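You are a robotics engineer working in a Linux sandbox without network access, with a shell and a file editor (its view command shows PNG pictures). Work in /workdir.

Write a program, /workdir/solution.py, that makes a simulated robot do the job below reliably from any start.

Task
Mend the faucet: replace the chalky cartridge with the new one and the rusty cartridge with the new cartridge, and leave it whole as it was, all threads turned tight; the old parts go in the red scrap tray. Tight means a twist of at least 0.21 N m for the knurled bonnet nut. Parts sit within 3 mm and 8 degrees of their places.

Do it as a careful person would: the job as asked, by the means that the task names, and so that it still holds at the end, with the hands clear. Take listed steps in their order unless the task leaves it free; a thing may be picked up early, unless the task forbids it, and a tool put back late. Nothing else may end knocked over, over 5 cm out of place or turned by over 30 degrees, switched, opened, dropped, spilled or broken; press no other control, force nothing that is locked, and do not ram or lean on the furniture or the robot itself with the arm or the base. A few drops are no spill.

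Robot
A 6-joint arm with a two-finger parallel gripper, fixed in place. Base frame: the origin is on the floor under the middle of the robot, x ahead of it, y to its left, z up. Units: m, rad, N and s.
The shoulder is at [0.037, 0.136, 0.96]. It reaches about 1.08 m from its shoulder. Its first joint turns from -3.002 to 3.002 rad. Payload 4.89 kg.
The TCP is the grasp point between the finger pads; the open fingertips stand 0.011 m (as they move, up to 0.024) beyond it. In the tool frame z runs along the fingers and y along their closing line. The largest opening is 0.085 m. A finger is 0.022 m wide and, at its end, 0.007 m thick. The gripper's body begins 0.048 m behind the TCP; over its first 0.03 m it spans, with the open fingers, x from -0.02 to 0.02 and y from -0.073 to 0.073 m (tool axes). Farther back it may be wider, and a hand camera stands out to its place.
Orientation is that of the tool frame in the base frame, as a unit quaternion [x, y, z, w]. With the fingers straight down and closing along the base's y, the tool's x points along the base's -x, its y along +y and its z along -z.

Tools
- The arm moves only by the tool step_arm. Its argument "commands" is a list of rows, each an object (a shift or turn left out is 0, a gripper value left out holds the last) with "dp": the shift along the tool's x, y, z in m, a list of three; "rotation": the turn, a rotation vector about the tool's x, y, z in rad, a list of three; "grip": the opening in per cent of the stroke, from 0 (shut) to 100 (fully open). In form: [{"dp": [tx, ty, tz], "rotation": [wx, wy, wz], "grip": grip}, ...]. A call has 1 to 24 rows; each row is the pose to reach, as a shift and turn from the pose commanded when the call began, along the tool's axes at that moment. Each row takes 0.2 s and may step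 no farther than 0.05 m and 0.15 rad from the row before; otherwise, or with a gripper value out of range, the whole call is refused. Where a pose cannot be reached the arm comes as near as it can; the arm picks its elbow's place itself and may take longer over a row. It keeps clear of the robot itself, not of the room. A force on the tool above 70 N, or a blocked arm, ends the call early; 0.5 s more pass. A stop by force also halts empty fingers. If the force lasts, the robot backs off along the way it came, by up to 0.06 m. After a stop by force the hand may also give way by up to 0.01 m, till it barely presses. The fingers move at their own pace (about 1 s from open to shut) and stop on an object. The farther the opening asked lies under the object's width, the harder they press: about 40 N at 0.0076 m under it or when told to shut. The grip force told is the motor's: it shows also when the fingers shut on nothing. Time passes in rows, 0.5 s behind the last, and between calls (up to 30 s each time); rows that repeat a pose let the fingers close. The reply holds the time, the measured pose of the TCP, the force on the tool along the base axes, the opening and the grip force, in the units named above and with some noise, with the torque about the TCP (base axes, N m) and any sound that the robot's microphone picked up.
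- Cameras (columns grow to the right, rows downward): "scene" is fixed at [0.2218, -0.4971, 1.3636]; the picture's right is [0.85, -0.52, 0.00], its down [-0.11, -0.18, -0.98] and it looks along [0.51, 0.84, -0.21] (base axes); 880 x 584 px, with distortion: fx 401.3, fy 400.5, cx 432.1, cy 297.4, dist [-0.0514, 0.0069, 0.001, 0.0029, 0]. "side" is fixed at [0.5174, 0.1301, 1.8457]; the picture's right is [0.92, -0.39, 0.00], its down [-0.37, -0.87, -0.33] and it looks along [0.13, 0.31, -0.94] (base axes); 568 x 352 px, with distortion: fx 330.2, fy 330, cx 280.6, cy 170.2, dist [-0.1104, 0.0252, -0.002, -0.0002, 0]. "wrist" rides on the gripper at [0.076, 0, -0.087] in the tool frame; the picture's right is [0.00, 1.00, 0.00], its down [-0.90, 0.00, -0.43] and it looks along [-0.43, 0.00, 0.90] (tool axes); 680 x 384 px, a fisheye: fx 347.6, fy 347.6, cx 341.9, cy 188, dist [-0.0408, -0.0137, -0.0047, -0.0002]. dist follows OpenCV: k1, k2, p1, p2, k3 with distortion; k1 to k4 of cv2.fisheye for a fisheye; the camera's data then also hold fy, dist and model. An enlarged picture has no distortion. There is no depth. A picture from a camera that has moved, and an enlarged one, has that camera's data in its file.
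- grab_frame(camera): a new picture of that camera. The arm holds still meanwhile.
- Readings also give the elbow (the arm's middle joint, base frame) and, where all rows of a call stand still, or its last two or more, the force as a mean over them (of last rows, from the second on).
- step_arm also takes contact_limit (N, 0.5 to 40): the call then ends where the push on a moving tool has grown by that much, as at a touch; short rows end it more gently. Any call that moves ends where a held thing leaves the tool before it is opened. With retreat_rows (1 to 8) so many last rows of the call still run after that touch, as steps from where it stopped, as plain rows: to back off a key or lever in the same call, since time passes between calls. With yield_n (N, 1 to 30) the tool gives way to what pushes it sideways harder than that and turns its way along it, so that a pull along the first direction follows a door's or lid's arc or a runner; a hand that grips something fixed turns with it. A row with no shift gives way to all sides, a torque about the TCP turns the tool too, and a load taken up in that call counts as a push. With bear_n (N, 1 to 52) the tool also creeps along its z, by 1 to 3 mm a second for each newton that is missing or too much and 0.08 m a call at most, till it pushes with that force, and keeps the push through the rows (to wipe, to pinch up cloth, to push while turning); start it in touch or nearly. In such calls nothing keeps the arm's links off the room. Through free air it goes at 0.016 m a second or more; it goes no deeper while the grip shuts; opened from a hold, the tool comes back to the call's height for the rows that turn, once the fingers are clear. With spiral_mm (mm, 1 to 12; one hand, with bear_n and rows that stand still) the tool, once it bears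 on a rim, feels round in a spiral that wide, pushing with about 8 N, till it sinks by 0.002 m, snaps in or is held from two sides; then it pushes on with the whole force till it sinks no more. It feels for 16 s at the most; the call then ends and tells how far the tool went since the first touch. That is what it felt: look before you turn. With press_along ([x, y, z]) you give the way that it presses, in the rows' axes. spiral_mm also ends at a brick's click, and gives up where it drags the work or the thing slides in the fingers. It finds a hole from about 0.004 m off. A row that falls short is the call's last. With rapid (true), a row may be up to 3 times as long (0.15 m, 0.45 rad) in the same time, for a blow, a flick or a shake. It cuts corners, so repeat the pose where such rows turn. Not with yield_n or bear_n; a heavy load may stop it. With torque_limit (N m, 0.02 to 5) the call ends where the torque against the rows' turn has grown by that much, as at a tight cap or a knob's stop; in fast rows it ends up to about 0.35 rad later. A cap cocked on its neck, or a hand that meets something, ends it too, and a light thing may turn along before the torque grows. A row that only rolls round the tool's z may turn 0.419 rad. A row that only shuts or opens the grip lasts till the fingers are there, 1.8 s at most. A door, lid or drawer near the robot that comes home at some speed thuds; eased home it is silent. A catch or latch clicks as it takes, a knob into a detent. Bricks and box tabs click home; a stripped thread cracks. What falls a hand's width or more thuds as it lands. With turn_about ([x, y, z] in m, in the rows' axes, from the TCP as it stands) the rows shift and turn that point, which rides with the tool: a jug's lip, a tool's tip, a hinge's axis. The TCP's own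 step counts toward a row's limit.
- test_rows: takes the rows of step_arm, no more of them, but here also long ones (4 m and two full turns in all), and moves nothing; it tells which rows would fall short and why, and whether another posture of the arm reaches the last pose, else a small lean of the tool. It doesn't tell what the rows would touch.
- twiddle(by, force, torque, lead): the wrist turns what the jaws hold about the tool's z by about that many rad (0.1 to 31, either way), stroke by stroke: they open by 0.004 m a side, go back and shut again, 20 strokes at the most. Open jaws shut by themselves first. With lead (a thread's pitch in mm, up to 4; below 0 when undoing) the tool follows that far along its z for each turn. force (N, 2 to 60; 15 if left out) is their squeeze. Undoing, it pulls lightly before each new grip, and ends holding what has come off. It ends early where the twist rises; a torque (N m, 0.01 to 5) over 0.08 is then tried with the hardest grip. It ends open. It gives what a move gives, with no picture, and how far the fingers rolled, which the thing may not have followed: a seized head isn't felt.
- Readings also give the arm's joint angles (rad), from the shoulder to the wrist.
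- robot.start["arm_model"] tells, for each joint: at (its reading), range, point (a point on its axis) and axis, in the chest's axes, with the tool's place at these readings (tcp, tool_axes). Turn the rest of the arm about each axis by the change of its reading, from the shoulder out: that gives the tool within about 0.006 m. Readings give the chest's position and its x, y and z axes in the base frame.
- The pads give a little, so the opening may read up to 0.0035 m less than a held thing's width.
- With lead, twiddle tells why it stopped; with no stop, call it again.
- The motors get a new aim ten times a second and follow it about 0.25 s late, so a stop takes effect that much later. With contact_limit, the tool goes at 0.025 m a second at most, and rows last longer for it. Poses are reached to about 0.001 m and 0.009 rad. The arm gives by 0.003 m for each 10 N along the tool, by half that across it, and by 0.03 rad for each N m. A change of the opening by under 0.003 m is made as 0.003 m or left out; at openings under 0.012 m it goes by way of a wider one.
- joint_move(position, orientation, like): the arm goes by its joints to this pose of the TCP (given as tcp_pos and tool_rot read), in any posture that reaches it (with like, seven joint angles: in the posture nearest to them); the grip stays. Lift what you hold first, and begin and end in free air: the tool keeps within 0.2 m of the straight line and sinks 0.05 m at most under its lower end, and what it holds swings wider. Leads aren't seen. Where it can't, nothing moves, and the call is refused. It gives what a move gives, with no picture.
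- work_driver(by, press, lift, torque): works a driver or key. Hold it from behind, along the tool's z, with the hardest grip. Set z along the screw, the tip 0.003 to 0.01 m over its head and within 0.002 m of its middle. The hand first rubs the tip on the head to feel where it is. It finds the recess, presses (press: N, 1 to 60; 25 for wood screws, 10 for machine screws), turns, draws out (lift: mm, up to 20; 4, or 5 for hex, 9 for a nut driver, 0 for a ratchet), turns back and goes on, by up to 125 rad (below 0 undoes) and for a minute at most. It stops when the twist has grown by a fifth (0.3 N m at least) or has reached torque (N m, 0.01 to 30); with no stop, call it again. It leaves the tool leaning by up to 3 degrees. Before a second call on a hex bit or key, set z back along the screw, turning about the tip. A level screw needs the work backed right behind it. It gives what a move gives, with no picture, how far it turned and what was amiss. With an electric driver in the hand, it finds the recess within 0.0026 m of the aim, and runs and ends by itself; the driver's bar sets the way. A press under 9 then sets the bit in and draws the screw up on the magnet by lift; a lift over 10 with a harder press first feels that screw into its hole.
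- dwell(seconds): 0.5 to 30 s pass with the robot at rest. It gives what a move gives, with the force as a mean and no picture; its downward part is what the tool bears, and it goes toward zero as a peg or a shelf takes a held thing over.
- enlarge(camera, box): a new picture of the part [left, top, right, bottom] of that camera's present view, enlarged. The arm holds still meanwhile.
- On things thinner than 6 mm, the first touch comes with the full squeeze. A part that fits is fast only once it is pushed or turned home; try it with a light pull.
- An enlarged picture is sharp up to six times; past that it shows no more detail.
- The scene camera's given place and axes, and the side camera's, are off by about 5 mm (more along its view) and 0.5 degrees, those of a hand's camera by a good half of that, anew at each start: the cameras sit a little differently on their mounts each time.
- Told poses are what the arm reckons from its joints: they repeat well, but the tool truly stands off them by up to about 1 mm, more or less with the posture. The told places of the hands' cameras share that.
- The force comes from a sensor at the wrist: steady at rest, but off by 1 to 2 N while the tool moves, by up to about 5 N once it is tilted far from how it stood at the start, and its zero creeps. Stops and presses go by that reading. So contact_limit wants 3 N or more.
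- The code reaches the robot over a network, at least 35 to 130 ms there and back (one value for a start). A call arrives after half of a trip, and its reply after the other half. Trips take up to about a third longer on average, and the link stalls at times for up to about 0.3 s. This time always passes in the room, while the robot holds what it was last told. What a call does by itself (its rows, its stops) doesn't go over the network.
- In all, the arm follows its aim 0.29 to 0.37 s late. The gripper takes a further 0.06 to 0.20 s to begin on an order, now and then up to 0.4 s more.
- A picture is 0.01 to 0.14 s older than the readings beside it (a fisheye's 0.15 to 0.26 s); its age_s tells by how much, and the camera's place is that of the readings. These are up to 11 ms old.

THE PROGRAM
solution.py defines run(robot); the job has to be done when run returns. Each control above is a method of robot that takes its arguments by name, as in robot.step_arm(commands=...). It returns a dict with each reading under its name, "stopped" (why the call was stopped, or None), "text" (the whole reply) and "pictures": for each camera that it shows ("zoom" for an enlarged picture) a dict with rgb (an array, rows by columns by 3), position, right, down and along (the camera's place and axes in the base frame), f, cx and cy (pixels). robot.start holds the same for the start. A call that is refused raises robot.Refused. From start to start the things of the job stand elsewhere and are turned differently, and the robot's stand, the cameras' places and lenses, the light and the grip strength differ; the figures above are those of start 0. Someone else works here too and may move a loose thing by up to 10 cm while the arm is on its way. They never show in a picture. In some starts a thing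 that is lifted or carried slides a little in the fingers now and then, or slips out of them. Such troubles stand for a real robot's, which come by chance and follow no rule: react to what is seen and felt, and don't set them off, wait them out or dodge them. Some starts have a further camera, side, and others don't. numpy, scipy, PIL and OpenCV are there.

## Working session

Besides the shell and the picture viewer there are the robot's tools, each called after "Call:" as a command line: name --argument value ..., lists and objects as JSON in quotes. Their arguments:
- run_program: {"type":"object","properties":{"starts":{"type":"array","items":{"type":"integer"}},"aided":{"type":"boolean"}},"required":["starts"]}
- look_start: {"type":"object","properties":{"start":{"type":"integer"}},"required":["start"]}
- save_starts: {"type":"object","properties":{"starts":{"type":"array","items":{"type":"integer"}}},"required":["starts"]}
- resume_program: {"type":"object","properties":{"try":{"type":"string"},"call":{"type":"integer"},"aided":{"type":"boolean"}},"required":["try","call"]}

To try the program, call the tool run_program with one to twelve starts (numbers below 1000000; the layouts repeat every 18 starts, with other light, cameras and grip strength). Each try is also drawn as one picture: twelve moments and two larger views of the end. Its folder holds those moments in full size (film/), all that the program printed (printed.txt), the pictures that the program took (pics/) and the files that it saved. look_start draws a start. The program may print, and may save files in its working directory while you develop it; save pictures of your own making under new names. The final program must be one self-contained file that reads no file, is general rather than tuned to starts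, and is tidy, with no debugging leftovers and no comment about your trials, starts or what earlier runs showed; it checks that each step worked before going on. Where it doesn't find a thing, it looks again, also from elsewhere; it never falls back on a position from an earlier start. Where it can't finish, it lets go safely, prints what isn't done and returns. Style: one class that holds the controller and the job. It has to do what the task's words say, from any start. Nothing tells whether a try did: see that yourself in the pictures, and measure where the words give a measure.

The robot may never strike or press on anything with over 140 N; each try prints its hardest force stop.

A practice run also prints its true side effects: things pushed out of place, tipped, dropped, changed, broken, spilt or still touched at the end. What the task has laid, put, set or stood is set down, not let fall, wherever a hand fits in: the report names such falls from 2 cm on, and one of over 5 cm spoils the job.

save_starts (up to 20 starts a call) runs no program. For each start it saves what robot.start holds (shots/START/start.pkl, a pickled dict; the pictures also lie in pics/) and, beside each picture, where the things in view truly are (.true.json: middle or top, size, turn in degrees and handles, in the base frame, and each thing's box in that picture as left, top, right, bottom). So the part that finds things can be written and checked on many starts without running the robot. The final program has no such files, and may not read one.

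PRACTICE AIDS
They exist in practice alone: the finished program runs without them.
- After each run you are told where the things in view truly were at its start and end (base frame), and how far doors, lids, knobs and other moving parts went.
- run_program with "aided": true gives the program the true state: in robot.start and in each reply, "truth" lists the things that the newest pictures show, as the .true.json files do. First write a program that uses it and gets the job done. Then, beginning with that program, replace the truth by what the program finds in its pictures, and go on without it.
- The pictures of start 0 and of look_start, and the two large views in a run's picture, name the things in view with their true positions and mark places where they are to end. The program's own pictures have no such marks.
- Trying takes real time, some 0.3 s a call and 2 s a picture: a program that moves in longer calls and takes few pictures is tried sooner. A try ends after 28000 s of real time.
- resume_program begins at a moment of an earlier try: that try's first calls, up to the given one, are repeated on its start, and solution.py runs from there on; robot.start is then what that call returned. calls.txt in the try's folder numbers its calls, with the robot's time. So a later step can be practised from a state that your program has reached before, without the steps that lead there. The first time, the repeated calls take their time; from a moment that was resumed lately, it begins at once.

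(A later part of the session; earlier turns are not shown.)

```bash
cd /workdir && wc -l dev/main.py dev/tail.py && sed -n 1,420p dev/main.py
```

```text
 1291 dev/main.py
   65 dev/tail.py
 1356 total
"""Change both cartridges of a two-handle faucet, guided by the hand camera and the wrist force."""

from types import SimpleNamespace as Record

import cv2
import numpy as np
from scipy import ndimage
from scipy.spatial.transform import Rotation

UP = np.array([0.0, 0.0, 1.0])
SPACE, PLANE, FIXED = np.eye(3), np.eye(3)[:2], np.zeros((0, 3))

# A part is a stack of drums (low, high, radius, surface), measured from its foot along its axis.
# "tips" is how near to the foot the fingertips may come, "bite" how far they pass the point gripped,
# "lying" the slope of the axis of a part on its side.
PAINT, PLAIN, HOLE = 1, 0, -1
HANDLE = dict(
    height=0.071, radius=0.0215, width=0.0435, tips=0.036, bite=0.012, lying=0.0,
    shape=[(0, 0.0204, 0.0215, PLAIN), (0.0204, 0.030, 0.0215, PAINT), (0.030, 0.065, 0.0215, PLAIN),
           (0.065, 0.0703, 0.018, PLAIN), (0.0703, 0.071, 0.0134, PAINT)])
NUT = dict(
    height=0.017, radius=0.0165, width=0.033, tips=0.003, bite=0.005, lying=0.0,
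    shape=[(0, 0.017, 0.016, PAINT), (0, 0.015, 0.013, HOLE), (0.015, 0.017, 0.0075, HOLE)])
NEW_CARTRIDGE = dict(
    height=0.064, radius=0.0114, width=0.0137, tips=0.0345, bite=0.005, lying=0.08,
    shape=[(0, 0.0031, 0.0085, PLAIN), (0.0031, 0.0205, 0.0093, PAINT), (0.0205, 0.0224, 0.0094, PLAIN),
           (0.0224, 0.0292, 0.0093, PAINT), (0.0292, 0.032, 0.0114, PAINT), (0.032, 0.046, 0.0067, PAINT),
           (0.046, 0.064, 0.0041, PLAIN)])
OLD_CARTRIDGE = dict(
    NEW_CARTRIDGE,
    shape=[(0, 0.0031, 0.0085, PLAIN), (0.0031, 0.0292, 0.0093, PAINT), (0.0292, 0.032, 0.0114, PAINT),
           (0.032, 0.046, 0.0067, PAINT), (0.046, 0.064, 0.0041, PAINT)])
VALVE = dict(
    height=0.029, radius=0.013, lying=0.0,
    shape=[(0.003, 0.0275, 0.013, PAINT), (0.0275, 0.029, 0.0122, PAINT), (0.029, 0.02905, 0.0103, PLAIN)])

# The faucet; heights count from the seat, where the feet of cartridge and handle rest.
VALVE_SPACING = 0.204
DECK_HALF_SIZE = (0.16, 0.075)
DECK, TABLE, SPOUT = -0.0045, -0.0645, 0.116
TRAY_FLOOR = TABLE + 0.004
NUT_TIGHT, NUT_LOOSE = 0.0203, 0.0265
LEAD = 0.0015 / (2 * np.pi)
TIGHT_ENOUGH, TIGHT_AIM = 0.25, 0.31

REACH, ROLL_LIMIT, STROKE = 0.81, 3.0, 2.75
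STIFFNESS = 3000.0
HOVER = 0.06
CELL = 0.004
CLUTTER_HEIGHT = 0.06
GOOD_FIT = 0.5
TRIES = 14


class FaucetJob:
    """The job, with the arm's controller and the measuring that it needs.

    A pose of the hand is a place and a rotation matrix ("tool"); a pose of a part is a foot and an axis.
    Whatever goes wrong raises RuntimeError, and the step in hand is then begun again with a fresh look.
    """

    def __init__(self, robot):
        self.robot = robot
        self.read(robot.start)
        self.aim = self.tcp, self.tool
        self.rests = 1
        self.shoulder = np.array(robot.start["chest position"]) + [0.06, 0.0, 0.0]
        self.mount = np.zeros(6)
        self.cast = np.ones(3)
        self.lens = self.make_view(robot.start["pictures"]["wrist"])
        self.valves, self.parts, self.spares = [], [], []
        self.held = None
        self.seat = self.grid = self.smooth = None

    # ------------------------------------------------------------------ the job

    def run(self):
        steps = [("find the faucet", self.find_faucet, ()), ("find the new cartridges", self.find_spares, ())]
        for index, (side, worn) in enumerate((("hot", "chalky"), ("cold", "rusty"))):
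            steps += [(goal, step, (index,)) for goal, step in (
                (f"take off the {side} handle", self.take_off_handle),
                (f"take off the {side} nut", self.take_off_nut),
                (f"put the {worn} cartridge in the scrap tray", self.scrap_cartridge),
                (f"fit the new {side} cartridge", self.fit_cartridge),
                (f"put on and tighten the {side} nut", self.fit_nut),
                (f"put on the {side} handle", self.fit_handle))]
        while steps and self.carry_out(*steps[0]):
            steps.pop(0)
        self.recover(rise=0.15)
        print("Not done: " + "; ".join(goal for goal, _, _ in steps) if steps else "The faucet is mended.")

    def carry_out(self, goal, step, indices):
        """Repeat a step, which looks and then acts, until its look shows that the goal is met."""
        for _ in range(TRIES):
            try:
                if step(*(self.valves[index] for index in indices)):
                    return True
            except (RuntimeError, self.robot.Refused) as trouble:
                print(f"Trying again to {goal}: {trouble}")
                self.recover()
        return False

    def recover(self, rise=0.05):
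        """Set down what is still held, open the hand and draw it back."""
        for action in (self.drop_off, lambda: self.draw_back(rise)):
            try:
                action()
            except (RuntimeError, self.robot.Refused) as trouble:
                print(f"While backing off: {trouble}")

    def find_faucet(self):
        hot = self.make_part(HANDLE, "hot handle", "red", 0.12)
        cold = self.make_part(HANDLE, "cold handle", "blue", 0.12)
        start = self.lens.tcp
        for swing in (0.0, 0.6, -0.6, 1.2, -1.2):
            heading = self.bearing(start) + swing
            self.travel(0.6 * self.flat(heading) + (start[2] + 0.08) * UP, self.facing(heading, -0.25))
            if self.spot_handles(hot, cold):
                break
        else:
            raise RuntimeError("no faucet in view")
        self.calibrate(hot, cold)
        self.seat = (hot.foot[2] + cold.foot[2]) / 2
        self.valves, self.parts = [], []
        for handle, side, worn, strength in ((hot, "hot", "chalky", 0.09), (cold, "cold", "rusty", 0.15)):
            valve = self.make_part(VALVE, f"{side} valve", "brass", 0.3, handle.foot)
            valve.handle, valve.new = handle, None
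            valve.nut = self.make_part(NUT, f"{side} nut", "brass", 0.3, handle.foot + NUT_TIGHT * UP)
            valve.old = self.make_part(OLD_CARTRIDGE, f"{worn} cartridge", "brass", strength, handle.foot)
            valve.mapped = valve.sighted = valve.tight = valve.snapped = False
            valve.turned = 0.0
            self.valves.append(valve)
            self.parts += [valve, handle, valve.nut, valve.old]
        steps = np.arange(-0.6, 0.6, CELL)
        self.grid = np.stack(np.meshgrid(steps, steps, 0.0, indexing="ij"), -1)[:, :, 0] + self.frame()[0]
        self.smooth = np.zeros(self.grid.shape[:2], bool)
        return True

    def find_spares(self):
        while len(self.spares) < 2:
            middle, along, _ = self.frame()
            spare = self.make_part(NEW_CARTRIDGE, "new cartridge", "blue", 0.15, middle - 0.25 * along)
            self.search(spare)
            self.spares.append(spare)
            self.parts.append(spare)
        self.spares.sort(key=lambda spare: -spare.axis[2])
        return True

    def take_off_handle(self, valve):
        handle = valve.handle
        if not valve.mapped:
            self.map_table(valve)
        grasp = self.locate(handle)
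        if self.span(self.middle(handle) - valve.foot) > 0.09 or self.top(handle) < self.seat + 0.02:
            return True
        if self.rides(handle, valve):
            self.centre(valve, handle)
        self.pick(handle, grasp)
        self.lift(limit=40)
        self.park([TABLE])
        return False

    def take_off_nut(self, valve):
        nut = valve.nut
        grasp = self.locate(nut)
        if self.span(self.middle(nut) - valve.foot) > 0.02:
            return True
        if self.rides(nut, valve):
            self.unscrew(valve)
        else:
            self.pick(nut, grasp)
        self.lift()
        self.park([DECK])
        return False

    def scrap_cartridge(self, valve):
        old = valve.old
        if not old.known:
            self.locate(old)
        if self.rides(old, valve):
            grasp = self.plan_grasp(old)
        elif self.in_tray(old):
            return True
        else:
            grasp = self.locate(old)
        self.pick(old, grasp)
        self.lift(limit=40)
        self.put_in_tray()
        return False

    def fit_cartridge(self, valve):
        valve.new = spare = valve.new or self.spares.pop(0)
        if not valve.sighted and not self.rides(spare, valve):
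            self.sight_valve(valve)
        grasp = self.locate(spare, turning=True)
        if self.rides(spare, valve) and abs(spare.foot[2] - self.seat) < 0.002:
            self.centre(valve, spare)
            return True
        if not self.upright(spare):
            self.turn_up(spare, grasp)
            return False
        self.pick(spare, grasp)
        self.lift()
        valve.sighted = False
        self.set_on(valve, 0.0, entry=VALVE["height"], force=10)
        return False

    def fit_nut(self, valve):
        nut = valve.nut
        grasp = self.locate(nut, turning=True)
        if self.rides(nut, valve):
            if valve.tight:
                return True
            self.tighten(valve)
        elif self.upright(nut):
            self.pick(nut, grasp)
            self.lift()
            self.set_on(valve, NUT_LOOSE, entry=NEW_CARTRIDGE["height"], force=3, slack=0.007)
        else:
            self.turn_up(nut, grasp)
        return False

    def fit_handle(self, valve):
        handle = valve.handle
        grasp = self.locate(handle, turning=True)
        if self.rides(handle, valve):
            if valve.snapped:
                return True
            self.press_home(valve)
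        elif self.upright(handle):
            self.pick(handle, grasp)
            self.lift()
            self.set_on(valve, 0.0, entry=NEW_CARTRIDGE["height"], force=8, slack=0.005)
        else:
            self.turn_up(handle, grasp)
        return False

    # ------------------------------------------------------------------ threads and push fits

    def unscrew(self, valve):
        """Turn the nut back stroke by stroke until it follows a light pull, and keep it in the hand."""
        nut = valve.nut
        self.reach_nut(valve)
        for stroke in range(10):
            free, _ = self.regrip(STROKE if stroke else 0.0)
            self.screw(-STROKE - self.roll(*self.aim))
            nut.foot = nut.foot + (self.aim[0] - self.grasp_place(nut, self.aim[1]))[2] * UP
            if self.yields_to_pull(free, 0.0025):
                nut.foot = nut.foot + 0.0025 * UP
                valve.turned = 0.0
                return self.take(nut)
        raise RuntimeError("the nut does not come off")

    def tighten(self, valve):
        """Run the nut down with a grip that slips at the seat, then draw it up to the torque."""
        nut = valve.nut
        nut.foot = valve.foot + max(NUT_LOOSE - valve.turned * LEAD, NUT_TIGHT) * UP
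        self.reach_nut(valve)
        light = nut.width - 0.002
        self.regrip(0.0, light)
        self.regrip(-np.pi / 2, light)
        free, slack = self.regrip(-STROKE, light)
        while abs(self.torque[2] - slack) < 0.12:
            if valve.turned > 45:
                valve.turned = 0.0
                raise RuntimeError("the nut does not take its thread")
            if self.roll(*self.aim) > STROKE - 0.2:
                free, slack = self.regrip(-STROKE, light)
            self.press(free, 4.0, tolerance=2.0)
            angle = min(1.4, STROKE - self.roll(*self.aim))
            self.screw(angle)
            valve.turned += angle
        _, slack = self.regrip(-1.0)
        twist = 0.0
        for _ in range(40):
            self.screw(0.04)
            twist = max(twist, abs(self.torque[2] - slack))
            if twist > TIGHT_AIM:
                break
        self.release(nut)
        if twist < TIGHT_ENOUGH:
            raise RuntimeError("the nut is not tight")
        nut.foot = valve.foot + NUT_TIGHT * UP
        valve.tight = True

    def reach_nut(self, valve):
        """Bring the open fingers round the nut, on the valve's own axis."""
        nut = valve.nut
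        nut.foot, nut.axis = np.append(valve.foot[:2], nut.foot[2]), UP
        tool = self.facing(self.bearing(valve.foot))
        self.approach(self.grasp_place(nut, tool), tool)

    def screw(self, angle):
        """Roll the hand about its own axis and follow the thread's lead."""
        place, tool = self.aim
        if self.push(place - angle * LEAD * UP, self.spin(-angle * UP) @ tool, turn=0.14):
            raise RuntimeError("turning the nut was stopped")

    def regrip(self, roll, width=0.0):
        """Take the nut anew at this roll of the wrist; tell the force and twist of the free hand."""
        place = np.append(self.aim[0][:2], self.tcp[2])
        self.push(place, self.aim[1])
        self.grip(NUT["width"] + 0.014)
        tool = self.aim[1] @ self.spin((roll - self.roll(*self.aim)) * UP)
        self.move(place, tool, turn=0.4, shift=False)
        zero = self.force[2], self.torque[2]
        self.grip(width)
        if abs(self.width - NUT["width"]) > 0.004:
            raise RuntimeError("the nut is not between the fingers")
        return zero

    def yields_to_pull(self, free, distance):
        """Whether the gripped thing follows a short pull; if not, the hand goes back."""
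        place, tool = self.aim
        self.push(self.tcp + distance * UP, tool, step=0.001)
        if free - self.force[2] < 0.35 * STIFFNESS * distance:
            return True
        self.push(place, tool)
        return False

    def press_home(self, valve):
        """Press the cap with the shut fingertips, then try the handle with a light pull."""
        handle = valve.handle
        tool = self.facing(self.bearing(valve.foot))
        cap = self.top(handle) + self.tip_reach(0.0)
        place = np.append(valve.foot[:2], cap + 0.006)
        self.move(place + 0.01 * UP, tool)
        self.grip(0.0)
        self.move(place, tool)
        self.send([self.aim] * 12, bear_n=40)
        self.aim, self.rests = (self.tcp, self.tool), 0
        self.move(place + 0.02 * UP, tool)
        handle.foot, handle.axis = valve.foot.copy(), UP
        self.pick(handle, (self.grasp_place(handle, tool), tool))
        valve.snapped = not self.yields_to_pull(self.force[2], 0.0018)
        self.release(handle)

    # ------------------------------------------------------------------ taking and placing

    def pick(self, part, grasp):
        place, tool = grasp
        self.grip(part.width + 0.016)
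        if np.linalg.norm(self.tcp - place) > HOVER + 0.02:
            self.travel(place - HOVER * tool[:, 2], tool)
        part.known = False
        self.approach(place, tool)
        self.grip(0.0)
        if abs(self.width - part.width) > 0.0035:
            raise RuntimeError(f"missed the {part.name}")
        self.take(part)

    def take(self, part):
        """Note that the part is in the hand, and how; the pads centre it along their closing line."""
        foot, axis = (part.foot - self.tcp) @ self.tool * [1, 0, 1], part.axis @ self.tool * [1, 0, 1]
        self.held, part.hold = part, (foot, self.unit(axis))

    def approach(self, place, tool):
        """Go along the fingers to a grasp, ready to stop at a touch."""
        self.move(place - 0.03 * tool[:, 2], tool)
        if self.push(place, tool, step=0.005, contact_limit=6):
            raise RuntimeError("the fingers met something")
        self.settle(place, tool)

    def lift(self, limit=12):
        """Raise the held part straight up until it is clear of what is under it."""
        place, tool = self.aim
        rise = 0.008 - min(self.gap(place + self.load() @ tool.T, self.relief(self.held)), 0.0)
        stopped = self.push(place + rise * UP, tool, step=0.003, contact_limit=limit)
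        self.check_held()
        if stopped:
            part, self.held = self.held, None
            self.press(0.0, 0.0)
            self.release(part)
            raise RuntimeError(f"the {part.name} is stuck")

    def release(self, part):
        self.held, part.known = None, True
        self.grip(part.width + 0.016)

    def check_held(self):
        """Keep the held part's place up to date, and notice when it has left the fingers."""
        part = self.held
        if part is None:
            return
        part.foot, part.axis = self.tcp + self.tool @ part.hold[0], self.tool @ part.hold[1]
        if self.width > 0.005:
            return
        self.held, part.known = None, False
        part.axis = self.resting_axis(part, part.axis)
        part.foot[2] = self.seat + TABLE - self.lowest(part, part.axis)
        for valve in self.valves:
            if self.span(part.foot - valve.foot) < 0.012:
                part.foot, part.known = valve.foot + (NUT_LOOSE if part is valve.nut else 0.0) * UP, True
        raise RuntimeError(f"the {part.name} slipped out")

    def measure_hold(self):
        """See how the part lies in the fingers now."""
        part = self.held
        view = self.shoot(self.middle(part), 0.6 * part.height + 0.015)
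        closing = self.tool[:, 1]
        fits = []
        for slide, tip in ((0, 0), (0.005, 0), (0, 0.25), (0, -0.25), (0.006, 0.2), (0.006, -0.2), (0.012, 0)):
            turn = self.spin(tip * closing)
            pivot = self.tcp + 0.015 * self.tool[:, 2]
            foot = pivot + turn @ (part.foot - pivot) - slide * UP
            fits.append(self.fit(part, [view], foot, turn @ part.axis, tilt=closing[None]))
            if fits[-1].quality > 0.75:
                break
        best = max(fits, key=lambda fit: fit.quality)
        if best.quality > 0.4:
            part.hold = (best.foot - self.tcp) @ self.tool * [1, 0, 1], best.axis @ self.tool
            self.check_held()
        return view

    def align(self, foot, axis, tool):
        """The hand's pose, nearest to this tool, that gives the held part this foot and axis."""
        hold_foot, hold_axis = self.held.hold
        tool = self.swing(tool @ hold_axis, axis) @ tool
        return foot - tool @ hold_foot, tool
```

```bash
cd /workdir && sed -n 420,860p dev/main.py
```

```text
    def set_on(self, valve, height, entry, force, slack=0.002):
        """Lower the held part onto the valve; it first meets the valve with its foot at entry."""
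        part = self.held
        _, _, tool = self.plan_placing([valve.foot + height * UP], UP, wary=False)
        above = valve.foot + (entry + 0.015) * UP
        self.travel(*self.align(above, UP, tool))
        view = self.measure_hold()
        if part is valve.handle:
            tool = self.turned_within_limit(self.aim[0], self.tool, -self.cap_turn(part, view))
        self.move(*self.align(above, UP, tool))
        place, tool = self.align(valve.foot + height * UP, UP, tool)
        self.settle(place + (entry - height + 0.004) * UP, tool)
        free = self.force[2]
        self.push(place - 0.003 * UP, tool, step=0.0015, contact_limit=4)
        self.check_held()
        if self.tcp[2] > place[2] + slack + 0.002:
            self.send([self.aim] * 3, bear_n=10, spiral_mm=4, press_along=(-UP @ self.aim[1]).tolist())
            self.aim, self.rests = (self.tcp, self.tool), 0
        self.press(free, force)
        self.press(free, 1.0)
        self.check_held()
        if self.tcp[2] > place[2] + slack:
            self.push(place + (entry - height + 0.015) * UP, tool, step=0.003)
            raise RuntimeError(f"the {part.name} does not go on")
        self.release(part)
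        part.foot, part.axis = valve.foot + height * UP, UP

    def park(self, levels, axis=None, turnable=False):
        """Set the held part down on a free spot of the table or the deck, by default as it lay."""
        part = self.held
        if axis is None:
            axis = self.resting_axis(part, part.axis)
        foot, axis, tool = self.plan_placing(self.free_spots(part, axis, levels), axis, turnable=turnable)
        self.travel(*self.align(foot + 0.025 * UP, axis, tool))
        self.measure_hold()
        self.set_down(foot, axis, tool, 0.004)

    def set_down(self, foot, axis, tool, doubt):
        """Lower the held part till it stands; doubt is how much earlier than planned it may touch."""
        part = self.held
        self.move(*self.align(foot + 0.025 * UP, axis, tool))
        place, tool = self.align(foot, axis, tool)
        free = self.force[2]
        touched = self.push(place + doubt * UP, tool, step=0.003, contact_limit=4)
        touched = touched or self.push(place - 0.008 * UP, tool, step=0.0007, contact_limit=3.5)
        self.check_held()
        if not touched or self.tcp[2] > place[2] + doubt + 0.002:
            raise RuntimeError(f"no ground under the {part.name} where it was expected")
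        self.press(free, 1.0)
        self.release(part)
        part.foot, part.axis = np.append(part.foot[:2], foot[2]), axis

    def turn_up(self, part, grasp):
        """Bring a part a quarter turn nearer to upright, or else to where that can be done."""
        turns = self.turns_with(part, grasp[1])
        self.pick(part, grasp)
        self.lift()
        if not turns:
            self.park([TABLE], turnable=True)
        elif part.axis[2] > -0.7:
            self.park([TABLE, DECK], UP)
        else:
            self.park([TABLE], self.resting_axis(part, self.tool[:, 2] * [-1, -1, 0]))

    def put_in_tray(self):
        part = self.held
        axis = self.resting_axis(part, part.axis)
        middle, along, back = self.frame()
        for right, behind in ((0.12, 0.0), (0.2, -0.1), (0.25, 0.15), (0.5, -0.05), (-0.15, 0.0), (0.0, 0.25)):
            spots = self.tray_spots(part, axis, self.overview(middle + right * along + behind * back))
            if len(spots):
                foot, end_axis, tool = self.plan_placing(spots, axis, wary=False)
                self.travel(*self.align(foot + 0.04 * UP, end_axis, tool))
                if self.red_share(self.shoot(), foot + end_axis * part.height / 2, 0.015, 0.028) > 0.6:
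                    return self.set_down(foot, end_axis, tool, 0.014)
        raise RuntimeError("no scrap tray in view")

    def in_tray(self, part):
        """Whether something is at a part's place, with the tray's red all round it."""
        view = self.overview(self.middle(part))
        point = self.middle(part)
        return self.red_share(view, point, 0.0, 0.035) > 0.35 and self.red_share(view, point, 0.0, 0.012) < 0.8

    def red_share(self, view, point, inner, outer):
        """How much of a ring round a point, at the level of the tray's floor, is red where it is seen."""
        level = self.seat + TRAY_FLOOR
        distance = self.span(self.grid - point)
        ring = (distance >= inner) & (distance < outer) & self.to_grid(view, np.ones(view.rgb.shape[:2]), level)
        return (ring & self.to_grid(view, self.tone(view, "red") > 0.15, level)).sum() / max(ring.sum(), 1)

    def drop_off(self):
        """Park a part that is still in the hand."""
        self.check_held()
        if self.held is not None:
            self.lift()
            self.map_table()
            self.park([TABLE, DECK])

    def draw_back(self, rise):
        if self.held is not None:
            self.push(self.aim[0] - 0.2 * UP, self.aim[1], step=0.003, contact_limit=4)
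            self.held = None
        self.grip(min(self.width + 0.016, 0.085))
        place, tool = self.aim
        self.move(self.within_reach(place + rise * UP, tool[:, 2]), tool)

    # ------------------------------------------------------------------ planning

    def plan_grasp(self, part, turning=False, relief=None):
        """The best clear grasp; with turning, one that lets a part that is not upright be turned."""
        relief = self.relief(part) if relief is None else relief
        leans, headings = np.meshgrid([1e-4, 0.13, 0.26, 0.39, 0.5], np.arange(24) * np.pi / 12)
        leans, headings = np.tile(leans.ravel(), 2), np.tile(headings.ravel(), 2) + self.bearing(part.foot)
        z = np.sin(leans)[:, None] * self.flat(headings) - np.cos(leans)[:, None] * UP
        y = self.unit(np.cross(z, part.axis)) * np.repeat([1, -1], len(z) // 2)[:, None]
        tools = np.stack([np.cross(y, z), y, z], -1)
        places = self.grasp_place(part, tools)
        usable = self.reaches(places - HOVER * z, tools) & self.reaches(places + 0.02 * UP, tools)
        costs = 0.5 * np.abs(y[:, 2]) + 0.04 * np.abs(self.roll(places, tools))
        if turning and not self.upright(part):
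            costs += np.where(self.turns_with(part, tools), 0.5 * (1 - leans), 2.0 + leans)
        else:
            costs += leans
        for back in (0.0, 0.03):
            usable, costs = self.weigh_room(places - back * z, tools, part.width + 0.016, relief, usable, costs)
        if not usable.any():
            raise RuntimeError(f"no way to grasp the {part.name}")
        best = np.where(usable, costs, np.inf).argmin()
        return places[best], tools[best]

    def grasp_place(self, part, tool):
        z = tool[..., 2]
        along = np.abs(z @ part.axis)[..., None]
        height = part.tips + part.bite * along + 0.011 * np.sqrt(np.maximum(1 - along ** 2, 0))
        if part.axis[2] < -0.7:
            height = part.height - height
        return part.foot + height * part.axis + (part.bite - self.tip_reach(part.width)) * z

    @staticmethod
    def turns_with(part, tool):
        """Whether the hand still points downward enough after a quarter turn of the part."""
        if part.axis[2] < -0.7:
            return tool[..., 2] @ part.axis < 0.93
        return tool[..., 2] @ part.axis < -0.35

    def turnable_at(self, part, foot, axis):
        moved = Record(**{**vars(part), "foot": foot, "axis": axis})
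        try:
            return self.turns_with(moved, self.plan_grasp(moved, True, self.relief(part))[1])
        except RuntimeError:
            return False

    def plan_placing(self, feet, axis, wary=True, turnable=False):
        """The earliest of these feet, with a heading, at which the hand is clear: foot, axis and tool."""
        part = self.held
        relief = self.relief(part, wary)
        turns = self.spin(np.arange(-12, 12)[:, None] * np.pi / 12 * UP)
        tools = turns @ self.align(np.zeros(3), axis, self.aim[1])[1]
        axes = turns @ axis
        shifts = (axis - axes) * part.height / 2
        best = Record(cost=np.inf)
        for rank, foot in enumerate(feet):
            if best.cost < 0.004 * rank:
                break
            places = foot + shifts - tools @ part.hold[0]
            usable = self.reaches(places + 0.03 * UP, tools)
            if turnable:
                usable &= axes @ self.flat(self.bearing(foot)) < 0.1
            costs = 0.1 * np.abs(self.roll(places, tools) - self.roll(*self.aim)) + 0.004 * rank
            usable, costs = self.weigh_room(places, tools, part.width + 0.016, relief, usable, costs)
            for k in sorted(np.flatnonzero(usable), key=lambda k: costs[k]):
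                if costs[k] < best.cost and (not turnable or self.turnable_at(part, foot + shifts[k], axes[k])):
                    best = Record(cost=costs[k], choice=(foot + shifts[k], axes[k], tools[k]))
        if best.cost == np.inf:
            raise RuntimeError(f"no room to put the {part.name}")
        return best.choice

    def weigh_room(self, places, tools, width, relief, usable, costs):
        """Rule out the poses that touch something, and put a price on those that come near."""
        points = self.hand_points(places, tools, width)
        cramped = self.gap(points, ndimage.maximum_filter(relief, 7)) < 0.001
        return usable & (self.gap(points, relief) > 0.001), costs + 0.3 * cramped

    def free_spots(self, part, axis, levels):
        """Feet for a part on bare ground at these levels, the nearest and roomiest first."""
        relief = self.relief(part, wary=True)
        room = np.zeros(relief.shape)
        for level in levels:
            room += CELL * ndimage.distance_transform_edt(np.abs(relief - self.seat - level) < 0.001)
        need = part.radius + 0.004 if abs(axis[2]) > 0.7 else part.height / 2 + 0.012
        return self.rank_spots(part, axis, relief, room, need)

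    def tray_spots(self, part, axis, view):
        """Feet for a part on the red floor of the tray."""
        level = self.seat + TRAY_FLOOR
        red = self.to_grid(view, self.tone(view, "red") > 0.15, level)
        room = CELL * ndimage.distance_transform_edt(ndimage.binary_closing(red))
        if room.max() < 0.032:
            return []
        need = min(0.032 if abs(axis[2]) > 0.7 else 0.045, room.max())
        return self.rank_spots(part, axis, np.full(room.shape, level), np.minimum(room, need), need)

    def rank_spots(self, part, axis, ground, room, need):
        points = np.dstack([self.grid[..., :2], ground])
        costs = self.span(points - part.foot) - 2.0 * np.minimum(room, need + 0.03)
        cells = (room >= need) & (self.span(points - self.shoulder) < 0.92)
        if cells.sum() > 600:
            cells[1::2] = cells[:, 1::2] = False
        points = points[cells][np.argsort(costs[cells])][:900:3]
        return points - axis * [1, 1, 0] * part.height / 2 - self.lowest(part, axis) * UP

    def relief(self, without=None, wary=False):
        """The height of everything known over the grid; when wary, all that is not bare is clutter."""
        middle, along, back = self.frame()
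        right, behind = np.abs((self.grid - middle) @ along), np.abs((self.grid - middle) @ back)
        heights = np.full(right.shape, TABLE)
        if wary:
            heights[~self.bare()] += CLUTTER_HEIGHT - 0.002
        on_deck = (right < DECK_HALF_SIZE[0]) & (behind < DECK_HALF_SIZE[1])
        heights[on_deck] = DECK
        heights[(right < 0.026) & (behind < DECK_HALF_SIZE[1])] = DECK + 0.015
        heights[(right < 0.013) & (behind < DECK_HALF_SIZE[1])] = SPOUT
        for valve in self.valves:
            heights[self.span(self.grid - valve.foot) < 0.025] = 0.002
        heights += self.seat
        for part in self.parts:
            if part is not without and part is not self.held:
                line = part.axis[:2] * part.height
                offsets = (self.grid - part.foot)[..., :2]
                share = np.clip(offsets @ line / (line @ line + 1e-9), 0, 1)
                under = np.linalg.norm(offsets - share[..., None] * line, axis=-1) < part.radius
                heights[under] = np.maximum(heights[under], self.top(part))
        return ndimage.maximum_filter(heights, footprint=ndimage.generate_binary_structure(2, 1))

    def gap(self, points, relief):
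        """How far the lowest of each set of points stands over the relief."""
        cells = np.rint((points - self.grid[0, 0])[..., :2] / CELL).astype(int).clip(0, len(relief) - 1)
        return (points[..., 2] - relief[cells[..., 0], cells[..., 1]]).min(-1)

    def hand_points(self, places, tools, width):
        """Points that outline the fingers, the gripper, the camera and the wrist at each pose."""
        inner, tip = width / 2, self.tip_reach(width - 0.016)
        boxes = [(-0.011, 0.011, inner, inner + 0.008, -0.017, tip),
                 (-0.008, 0.008, inner, inner + 0.014, -0.02, tip - 0.008),
                 (-0.02, 0.02, inner, inner + 0.031, -0.05, -0.02),
                 (-0.02, 0.02, 0.0, 0.07, -0.1, -0.05),
                 (-0.038, 0.038, 0.0, 0.038, -0.2, -0.1),
                 (-0.055, -0.03, 0.0, 0.02, -0.12, -0.082),
                 (0.062, 0.098, 0.0, 0.016, -0.116, -0.082)]
        hull = []
        for box in boxes:
            ticks = [np.linspace(low, high, int((high - low) / 0.02) + 2) for low, high in zip(box[::2], box[1::2])]
            points = np.stack(np.meshgrid(*ticks), -1).reshape(-1, 3)
            hull += [points, points * [1, -1, 1]]
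        hand = places[:, None] + np.vstack(hull) @ np.swapaxes(tools, 1, 2)
        joints = np.stack(self.posture(places, tools[..., 2]).joints, 1)
        ball = np.array([[0, 0, -6.5], [5, 0, -4], [-5, 0, -4], [0, 5, -4], [0, -5, -4]]) / 100
        return np.hstack([hand, (joints[:, :, None] + ball).reshape(len(places), -1, 3)])

    def load(self):
        """Points that outline the held part, in the tool's axes."""
        part = self.held
        foot, axis = part.hold
        side = np.cross(axis, [0, 1, 0])
        ring = [np.zeros(3)] + [part.radius * (np.cos(a) * side + np.sin(a) * np.array([0, 1, 0]))
                                for a in np.arange(8) * np.pi / 4]
        return np.vstack([foot + height * axis + ring for height in np.linspace(0, part.height, 4)])

    # ------------------------------------------------------------------ the arm

    def read(self, reply):
        self.tcp = np.array(reply["tcp_pos"])
        self.tool = Rotation.from_quat(reply["tool_rot"]).as_matrix()
        self.force, self.torque = np.array(reply["wrist_force"]), np.array(reply["torque"])
        self.width = reply["gripper_width"]

    def send(self, poses, **options):
        """Run the poses as rows; tell why the arm stopped early, if it did."""
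        for first in range(0, len(poses), 24):
            start, axes = self.aim
            batch = poses[first:first + 24]
            rows = [{"dp": ((place - start) @ axes).tolist(),
                     "rotation": Rotation.from_matrix(axes.T @ tool).as_rotvec().tolist()} for place, tool in batch]
            reply = self.robot.step_arm(commands=rows, **options)
            self.read(reply)
            if reply["stopped"]:
                self.aim, self.rests = (self.tcp, self.tool), 0
                return reply["stopped"]
            self.aim = batch[-1]
        return None

    def push(self, place, tool, step=0.02, turn=0.135, **options):
        """A straight move that may meet something; tell why it stopped early, if it did."""
        return self.send(self.glide(self.aim, (place, tool), step, turn), **options)

    def move(self, place, tool, turn=0.135, shift=True):
        self.follow(self.glide(self.aim, (place, tool), 0.035, turn), shift)

    def follow(self, poses, shift=True):
        """Run poses through free air, and learn from the end where the arm is really aimed."""
        stopped = self.send(poses + poses[-1:] * 2)
        self.check_held()
        if stopped:
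            raise RuntimeError(f"the arm was stopped ({stopped})")
        if shift:
            self.rests += 1
            share = 1 / min(self.rests, 4)
            place, tool = self.aim
            error = Rotation.from_matrix(self.tool @ tool.T).as_rotvec()
            self.aim = place + share * (self.tcp - place), self.spin(share * error) @ tool

    def settle(self, place, tool):
        for _ in range(3):
            if np.linalg.norm(self.tcp - place) < 0.0006:
                return
            self.move(place, tool)

    def travel(self, place, tool):
        """Go up, across and down, no higher than it takes to clear everything."""
        start, start_tool = self.aim
        if self.grid is None:
            return self.move(place, tool)
        relief = self.relief(wary=self.span(place - start) > 0.03)
        for level in max(start[2], place[2]) + np.arange(0.0, 0.25, 0.015):
            first = self.within_reach(np.append(start[:2], level), start_tool[:, 2]), start_tool
            last = self.within_reach(np.append(place[:2], level), tool[:, 2]), tool
            places, tools = map(np.array, zip(*self.glide(first, last, 0.01, 0.1)))
            points = self.hand_points(places, tools, self.width)
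            if self.held is not None:
                points = np.hstack([points, places[:, None] + self.load() @ np.swapaxes(tools, 1, 2)])
            if self.gap(points, relief).min() > 0.014:
                break
        legs = (self.aim, first), (first, last), (last, (place, tool))
        self.follow([pose for leg in legs for pose in self.glide(*leg, 0.035, 0.135)])

    def press(self, free, force, tolerance=1.0):
        """Creep up or down until the hand pushes down with this force; free is the reading in the air."""
        for _ in range(6):
            missing = force - (self.force[2] - free)
            if abs(missing) < tolerance:
                return
            self.push(self.aim[0] - np.clip(missing / STIFFNESS, -0.004, 0.002) * UP, self.aim[1], step=0.001)

    def grip(self, width):
        for _ in range(3):
            self.read(self.robot.step_arm(commands=[{"grip": min(100.0, width / 0.085 * 100)}] * 2))
            if self.width > width - 0.004:
                return
        raise RuntimeError("the fingers do not open")

    def glide(self, start, end, step, turn):
        """Poses along a straight line, rolling the way that the wrist can."""
        rolls = self.roll(*start), self.roll(*end)

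        def poses(shares):
            z = self.unit(start[1][:, 2] + shares[:, None] * (end[1][:, 2] - start[1][:, 2]))
            places = start[0] + shares[:, None] * (end[0] - start[0])
            places[shares < 1] = self.within_reach(places, z, 0.003)[shares < 1]
            zero = self.posture(places, z).zero
            roll = np.interp(shares, (0, 1), rolls)[:, None]
            x = zero * np.cos(roll) + np.cross(z, zero) * np.sin(roll)
            return places, np.stack([x, np.cross(z, x), z], -1)

        shares = np.linspace(0, 1, 50)
        places, tools = poses(shares)
        turns = Rotation.from_matrix(np.swapaxes(tools[:-1], 1, 2) @ tools[1:]).magnitude()
        rows = np.maximum(np.linalg.norm(np.diff(places, axis=0), axis=1) / step, turns / turn) + 1e-9
        rows = np.append(0, np.cumsum(rows))
        return list(zip(*poses(np.interp(np.linspace(0, rows[-1], int(rows[-1]) + 2)[1:], rows, shares))))

    def posture(self, place, z):
        """The wrist's joints, the arm's stretch and the tool's x at zero roll, for a place and a z."""
        wrist = place - 0.242 * z
        across = self.flat(self.bearing(wrist) + np.arccos(0.134 / np.maximum(self.span(wrist - self.shoulder), 0.14)))
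        zero = self.unit(np.cross(across, z))
        bend = wrist + 0.1 * zero
        forearm = bend - 0.134 * across
        return Record(zero=zero, joints=(wrist, bend, forearm), skew=np.abs((across * z).sum(-1)),
                      stretch=np.linalg.norm(forearm - self.shoulder, axis=-1))

    def roll(self, place, tool):
        zero, x = self.posture(place, tool[..., 2]).zero, tool[..., 0]
        return np.arctan2((np.cross(zero, x) * tool[..., 2]).sum(-1), (zero * x).sum(-1))

    def reaches(self, place, tool):
        posture = self.posture(place, tool[..., 2])
        return (posture.stretch < REACH) & (posture.skew < 0.88) & (np.abs(self.roll(place, tool)) < STROKE)

    def within_reach(self, place, z, allowance=0.0):
        for _ in range(4):
            excess = np.maximum(self.posture(place, z).stretch - REACH - allowance, 0)
            place = place - excess[..., None] * self.flat(self.bearing(place))
        return place

    def turned_within_limit(self, place, tool, angle):
        """The tool turned about the vertical by this angle, or as near to it as the wrist allows."""
        angles = angle + np.array(sorted(np.arange(-0.5, 0.5, 0.01), key=abs))
        tools = self.spin(angles[:, None] * UP) @ tool
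        return tools[np.argmax(np.abs(self.roll(place, tools)) < ROLL_LIMIT)]

    @staticmethod
    def tip_reach(width):
        return 0.024 - 0.013 * (max(width, 0.0) / 0.085) ** 2.7

    # ------------------------------------------------------------------ finding things

    def spot_handles(self, hot, cold):
        """Look for the red and the blue cap of a faucet from where the hand is."""
        view = self.shoot()
        self.balance(view.rgb.reshape(-1, 3))
        eye = self.camera(view)[0]
        levels = eye[2] - 0.3 * 1.12 ** np.arange(8)
        for ray in self.blobs(hot, view)[:5]:
            if ray[2] < -0.3 and self.recognise(hot, self.meet(eye, ray, eye[2] - 0.4), levels, [UP]):
                for other in self.blobs(cold, view):
                    spot = self.meet(eye, other, self.top(hot))
                    near = abs(self.span(spot - hot.foot) - VALVE_SPACING) < 0.03
                    if near and self.recognise(cold, spot, [hot.foot[2]], [UP]):
                        return True
        return False

    def calibrate(self, hot, cold):
        """Measure the handles from all round, and with that how the camera sits on the hand."""
        self.grip(0.085)
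        self.mount = np.zeros(6)
        poses = {cold.name: [(0.0, 0.0, 0.11), (-2.2, 0.0, 0.08)],
                 hot.name: [(-2.3, 0.0, 0.08), (-0.8, 0.0, 0.17), (0.8, 0.0, 0.08), (2.3, 0.0, 0.08),
                            (0.0, -0.4, 0.1), (0.0, 0.4, 0.1)]}
        views = {}
        for handle in (cold, hot):
            views[handle.name] = []
            for turn, lean, distance in poses[handle.name]:
                tool = self.facing(self.bearing(handle.foot) + turn, lean)
                place = handle.foot + handle.height * UP - distance * tool[:, 2]
                self.travel(self.within_reach(place, tool[:, 2]), tool)
                views[handle.name].append(self.shoot(handle.foot + 0.05 * UP, 0.045))
                if len(views[handle.name]) == 1:
                    handle.foot = self.fit(handle, views[handle.name], handle.foot, UP, reach=0.012).foot
        for handle in (hot, cold):
            fit = self.fit(handle, views[handle.name], handle.foot, UP, reach=0.012, calibrate=handle is hot)
```

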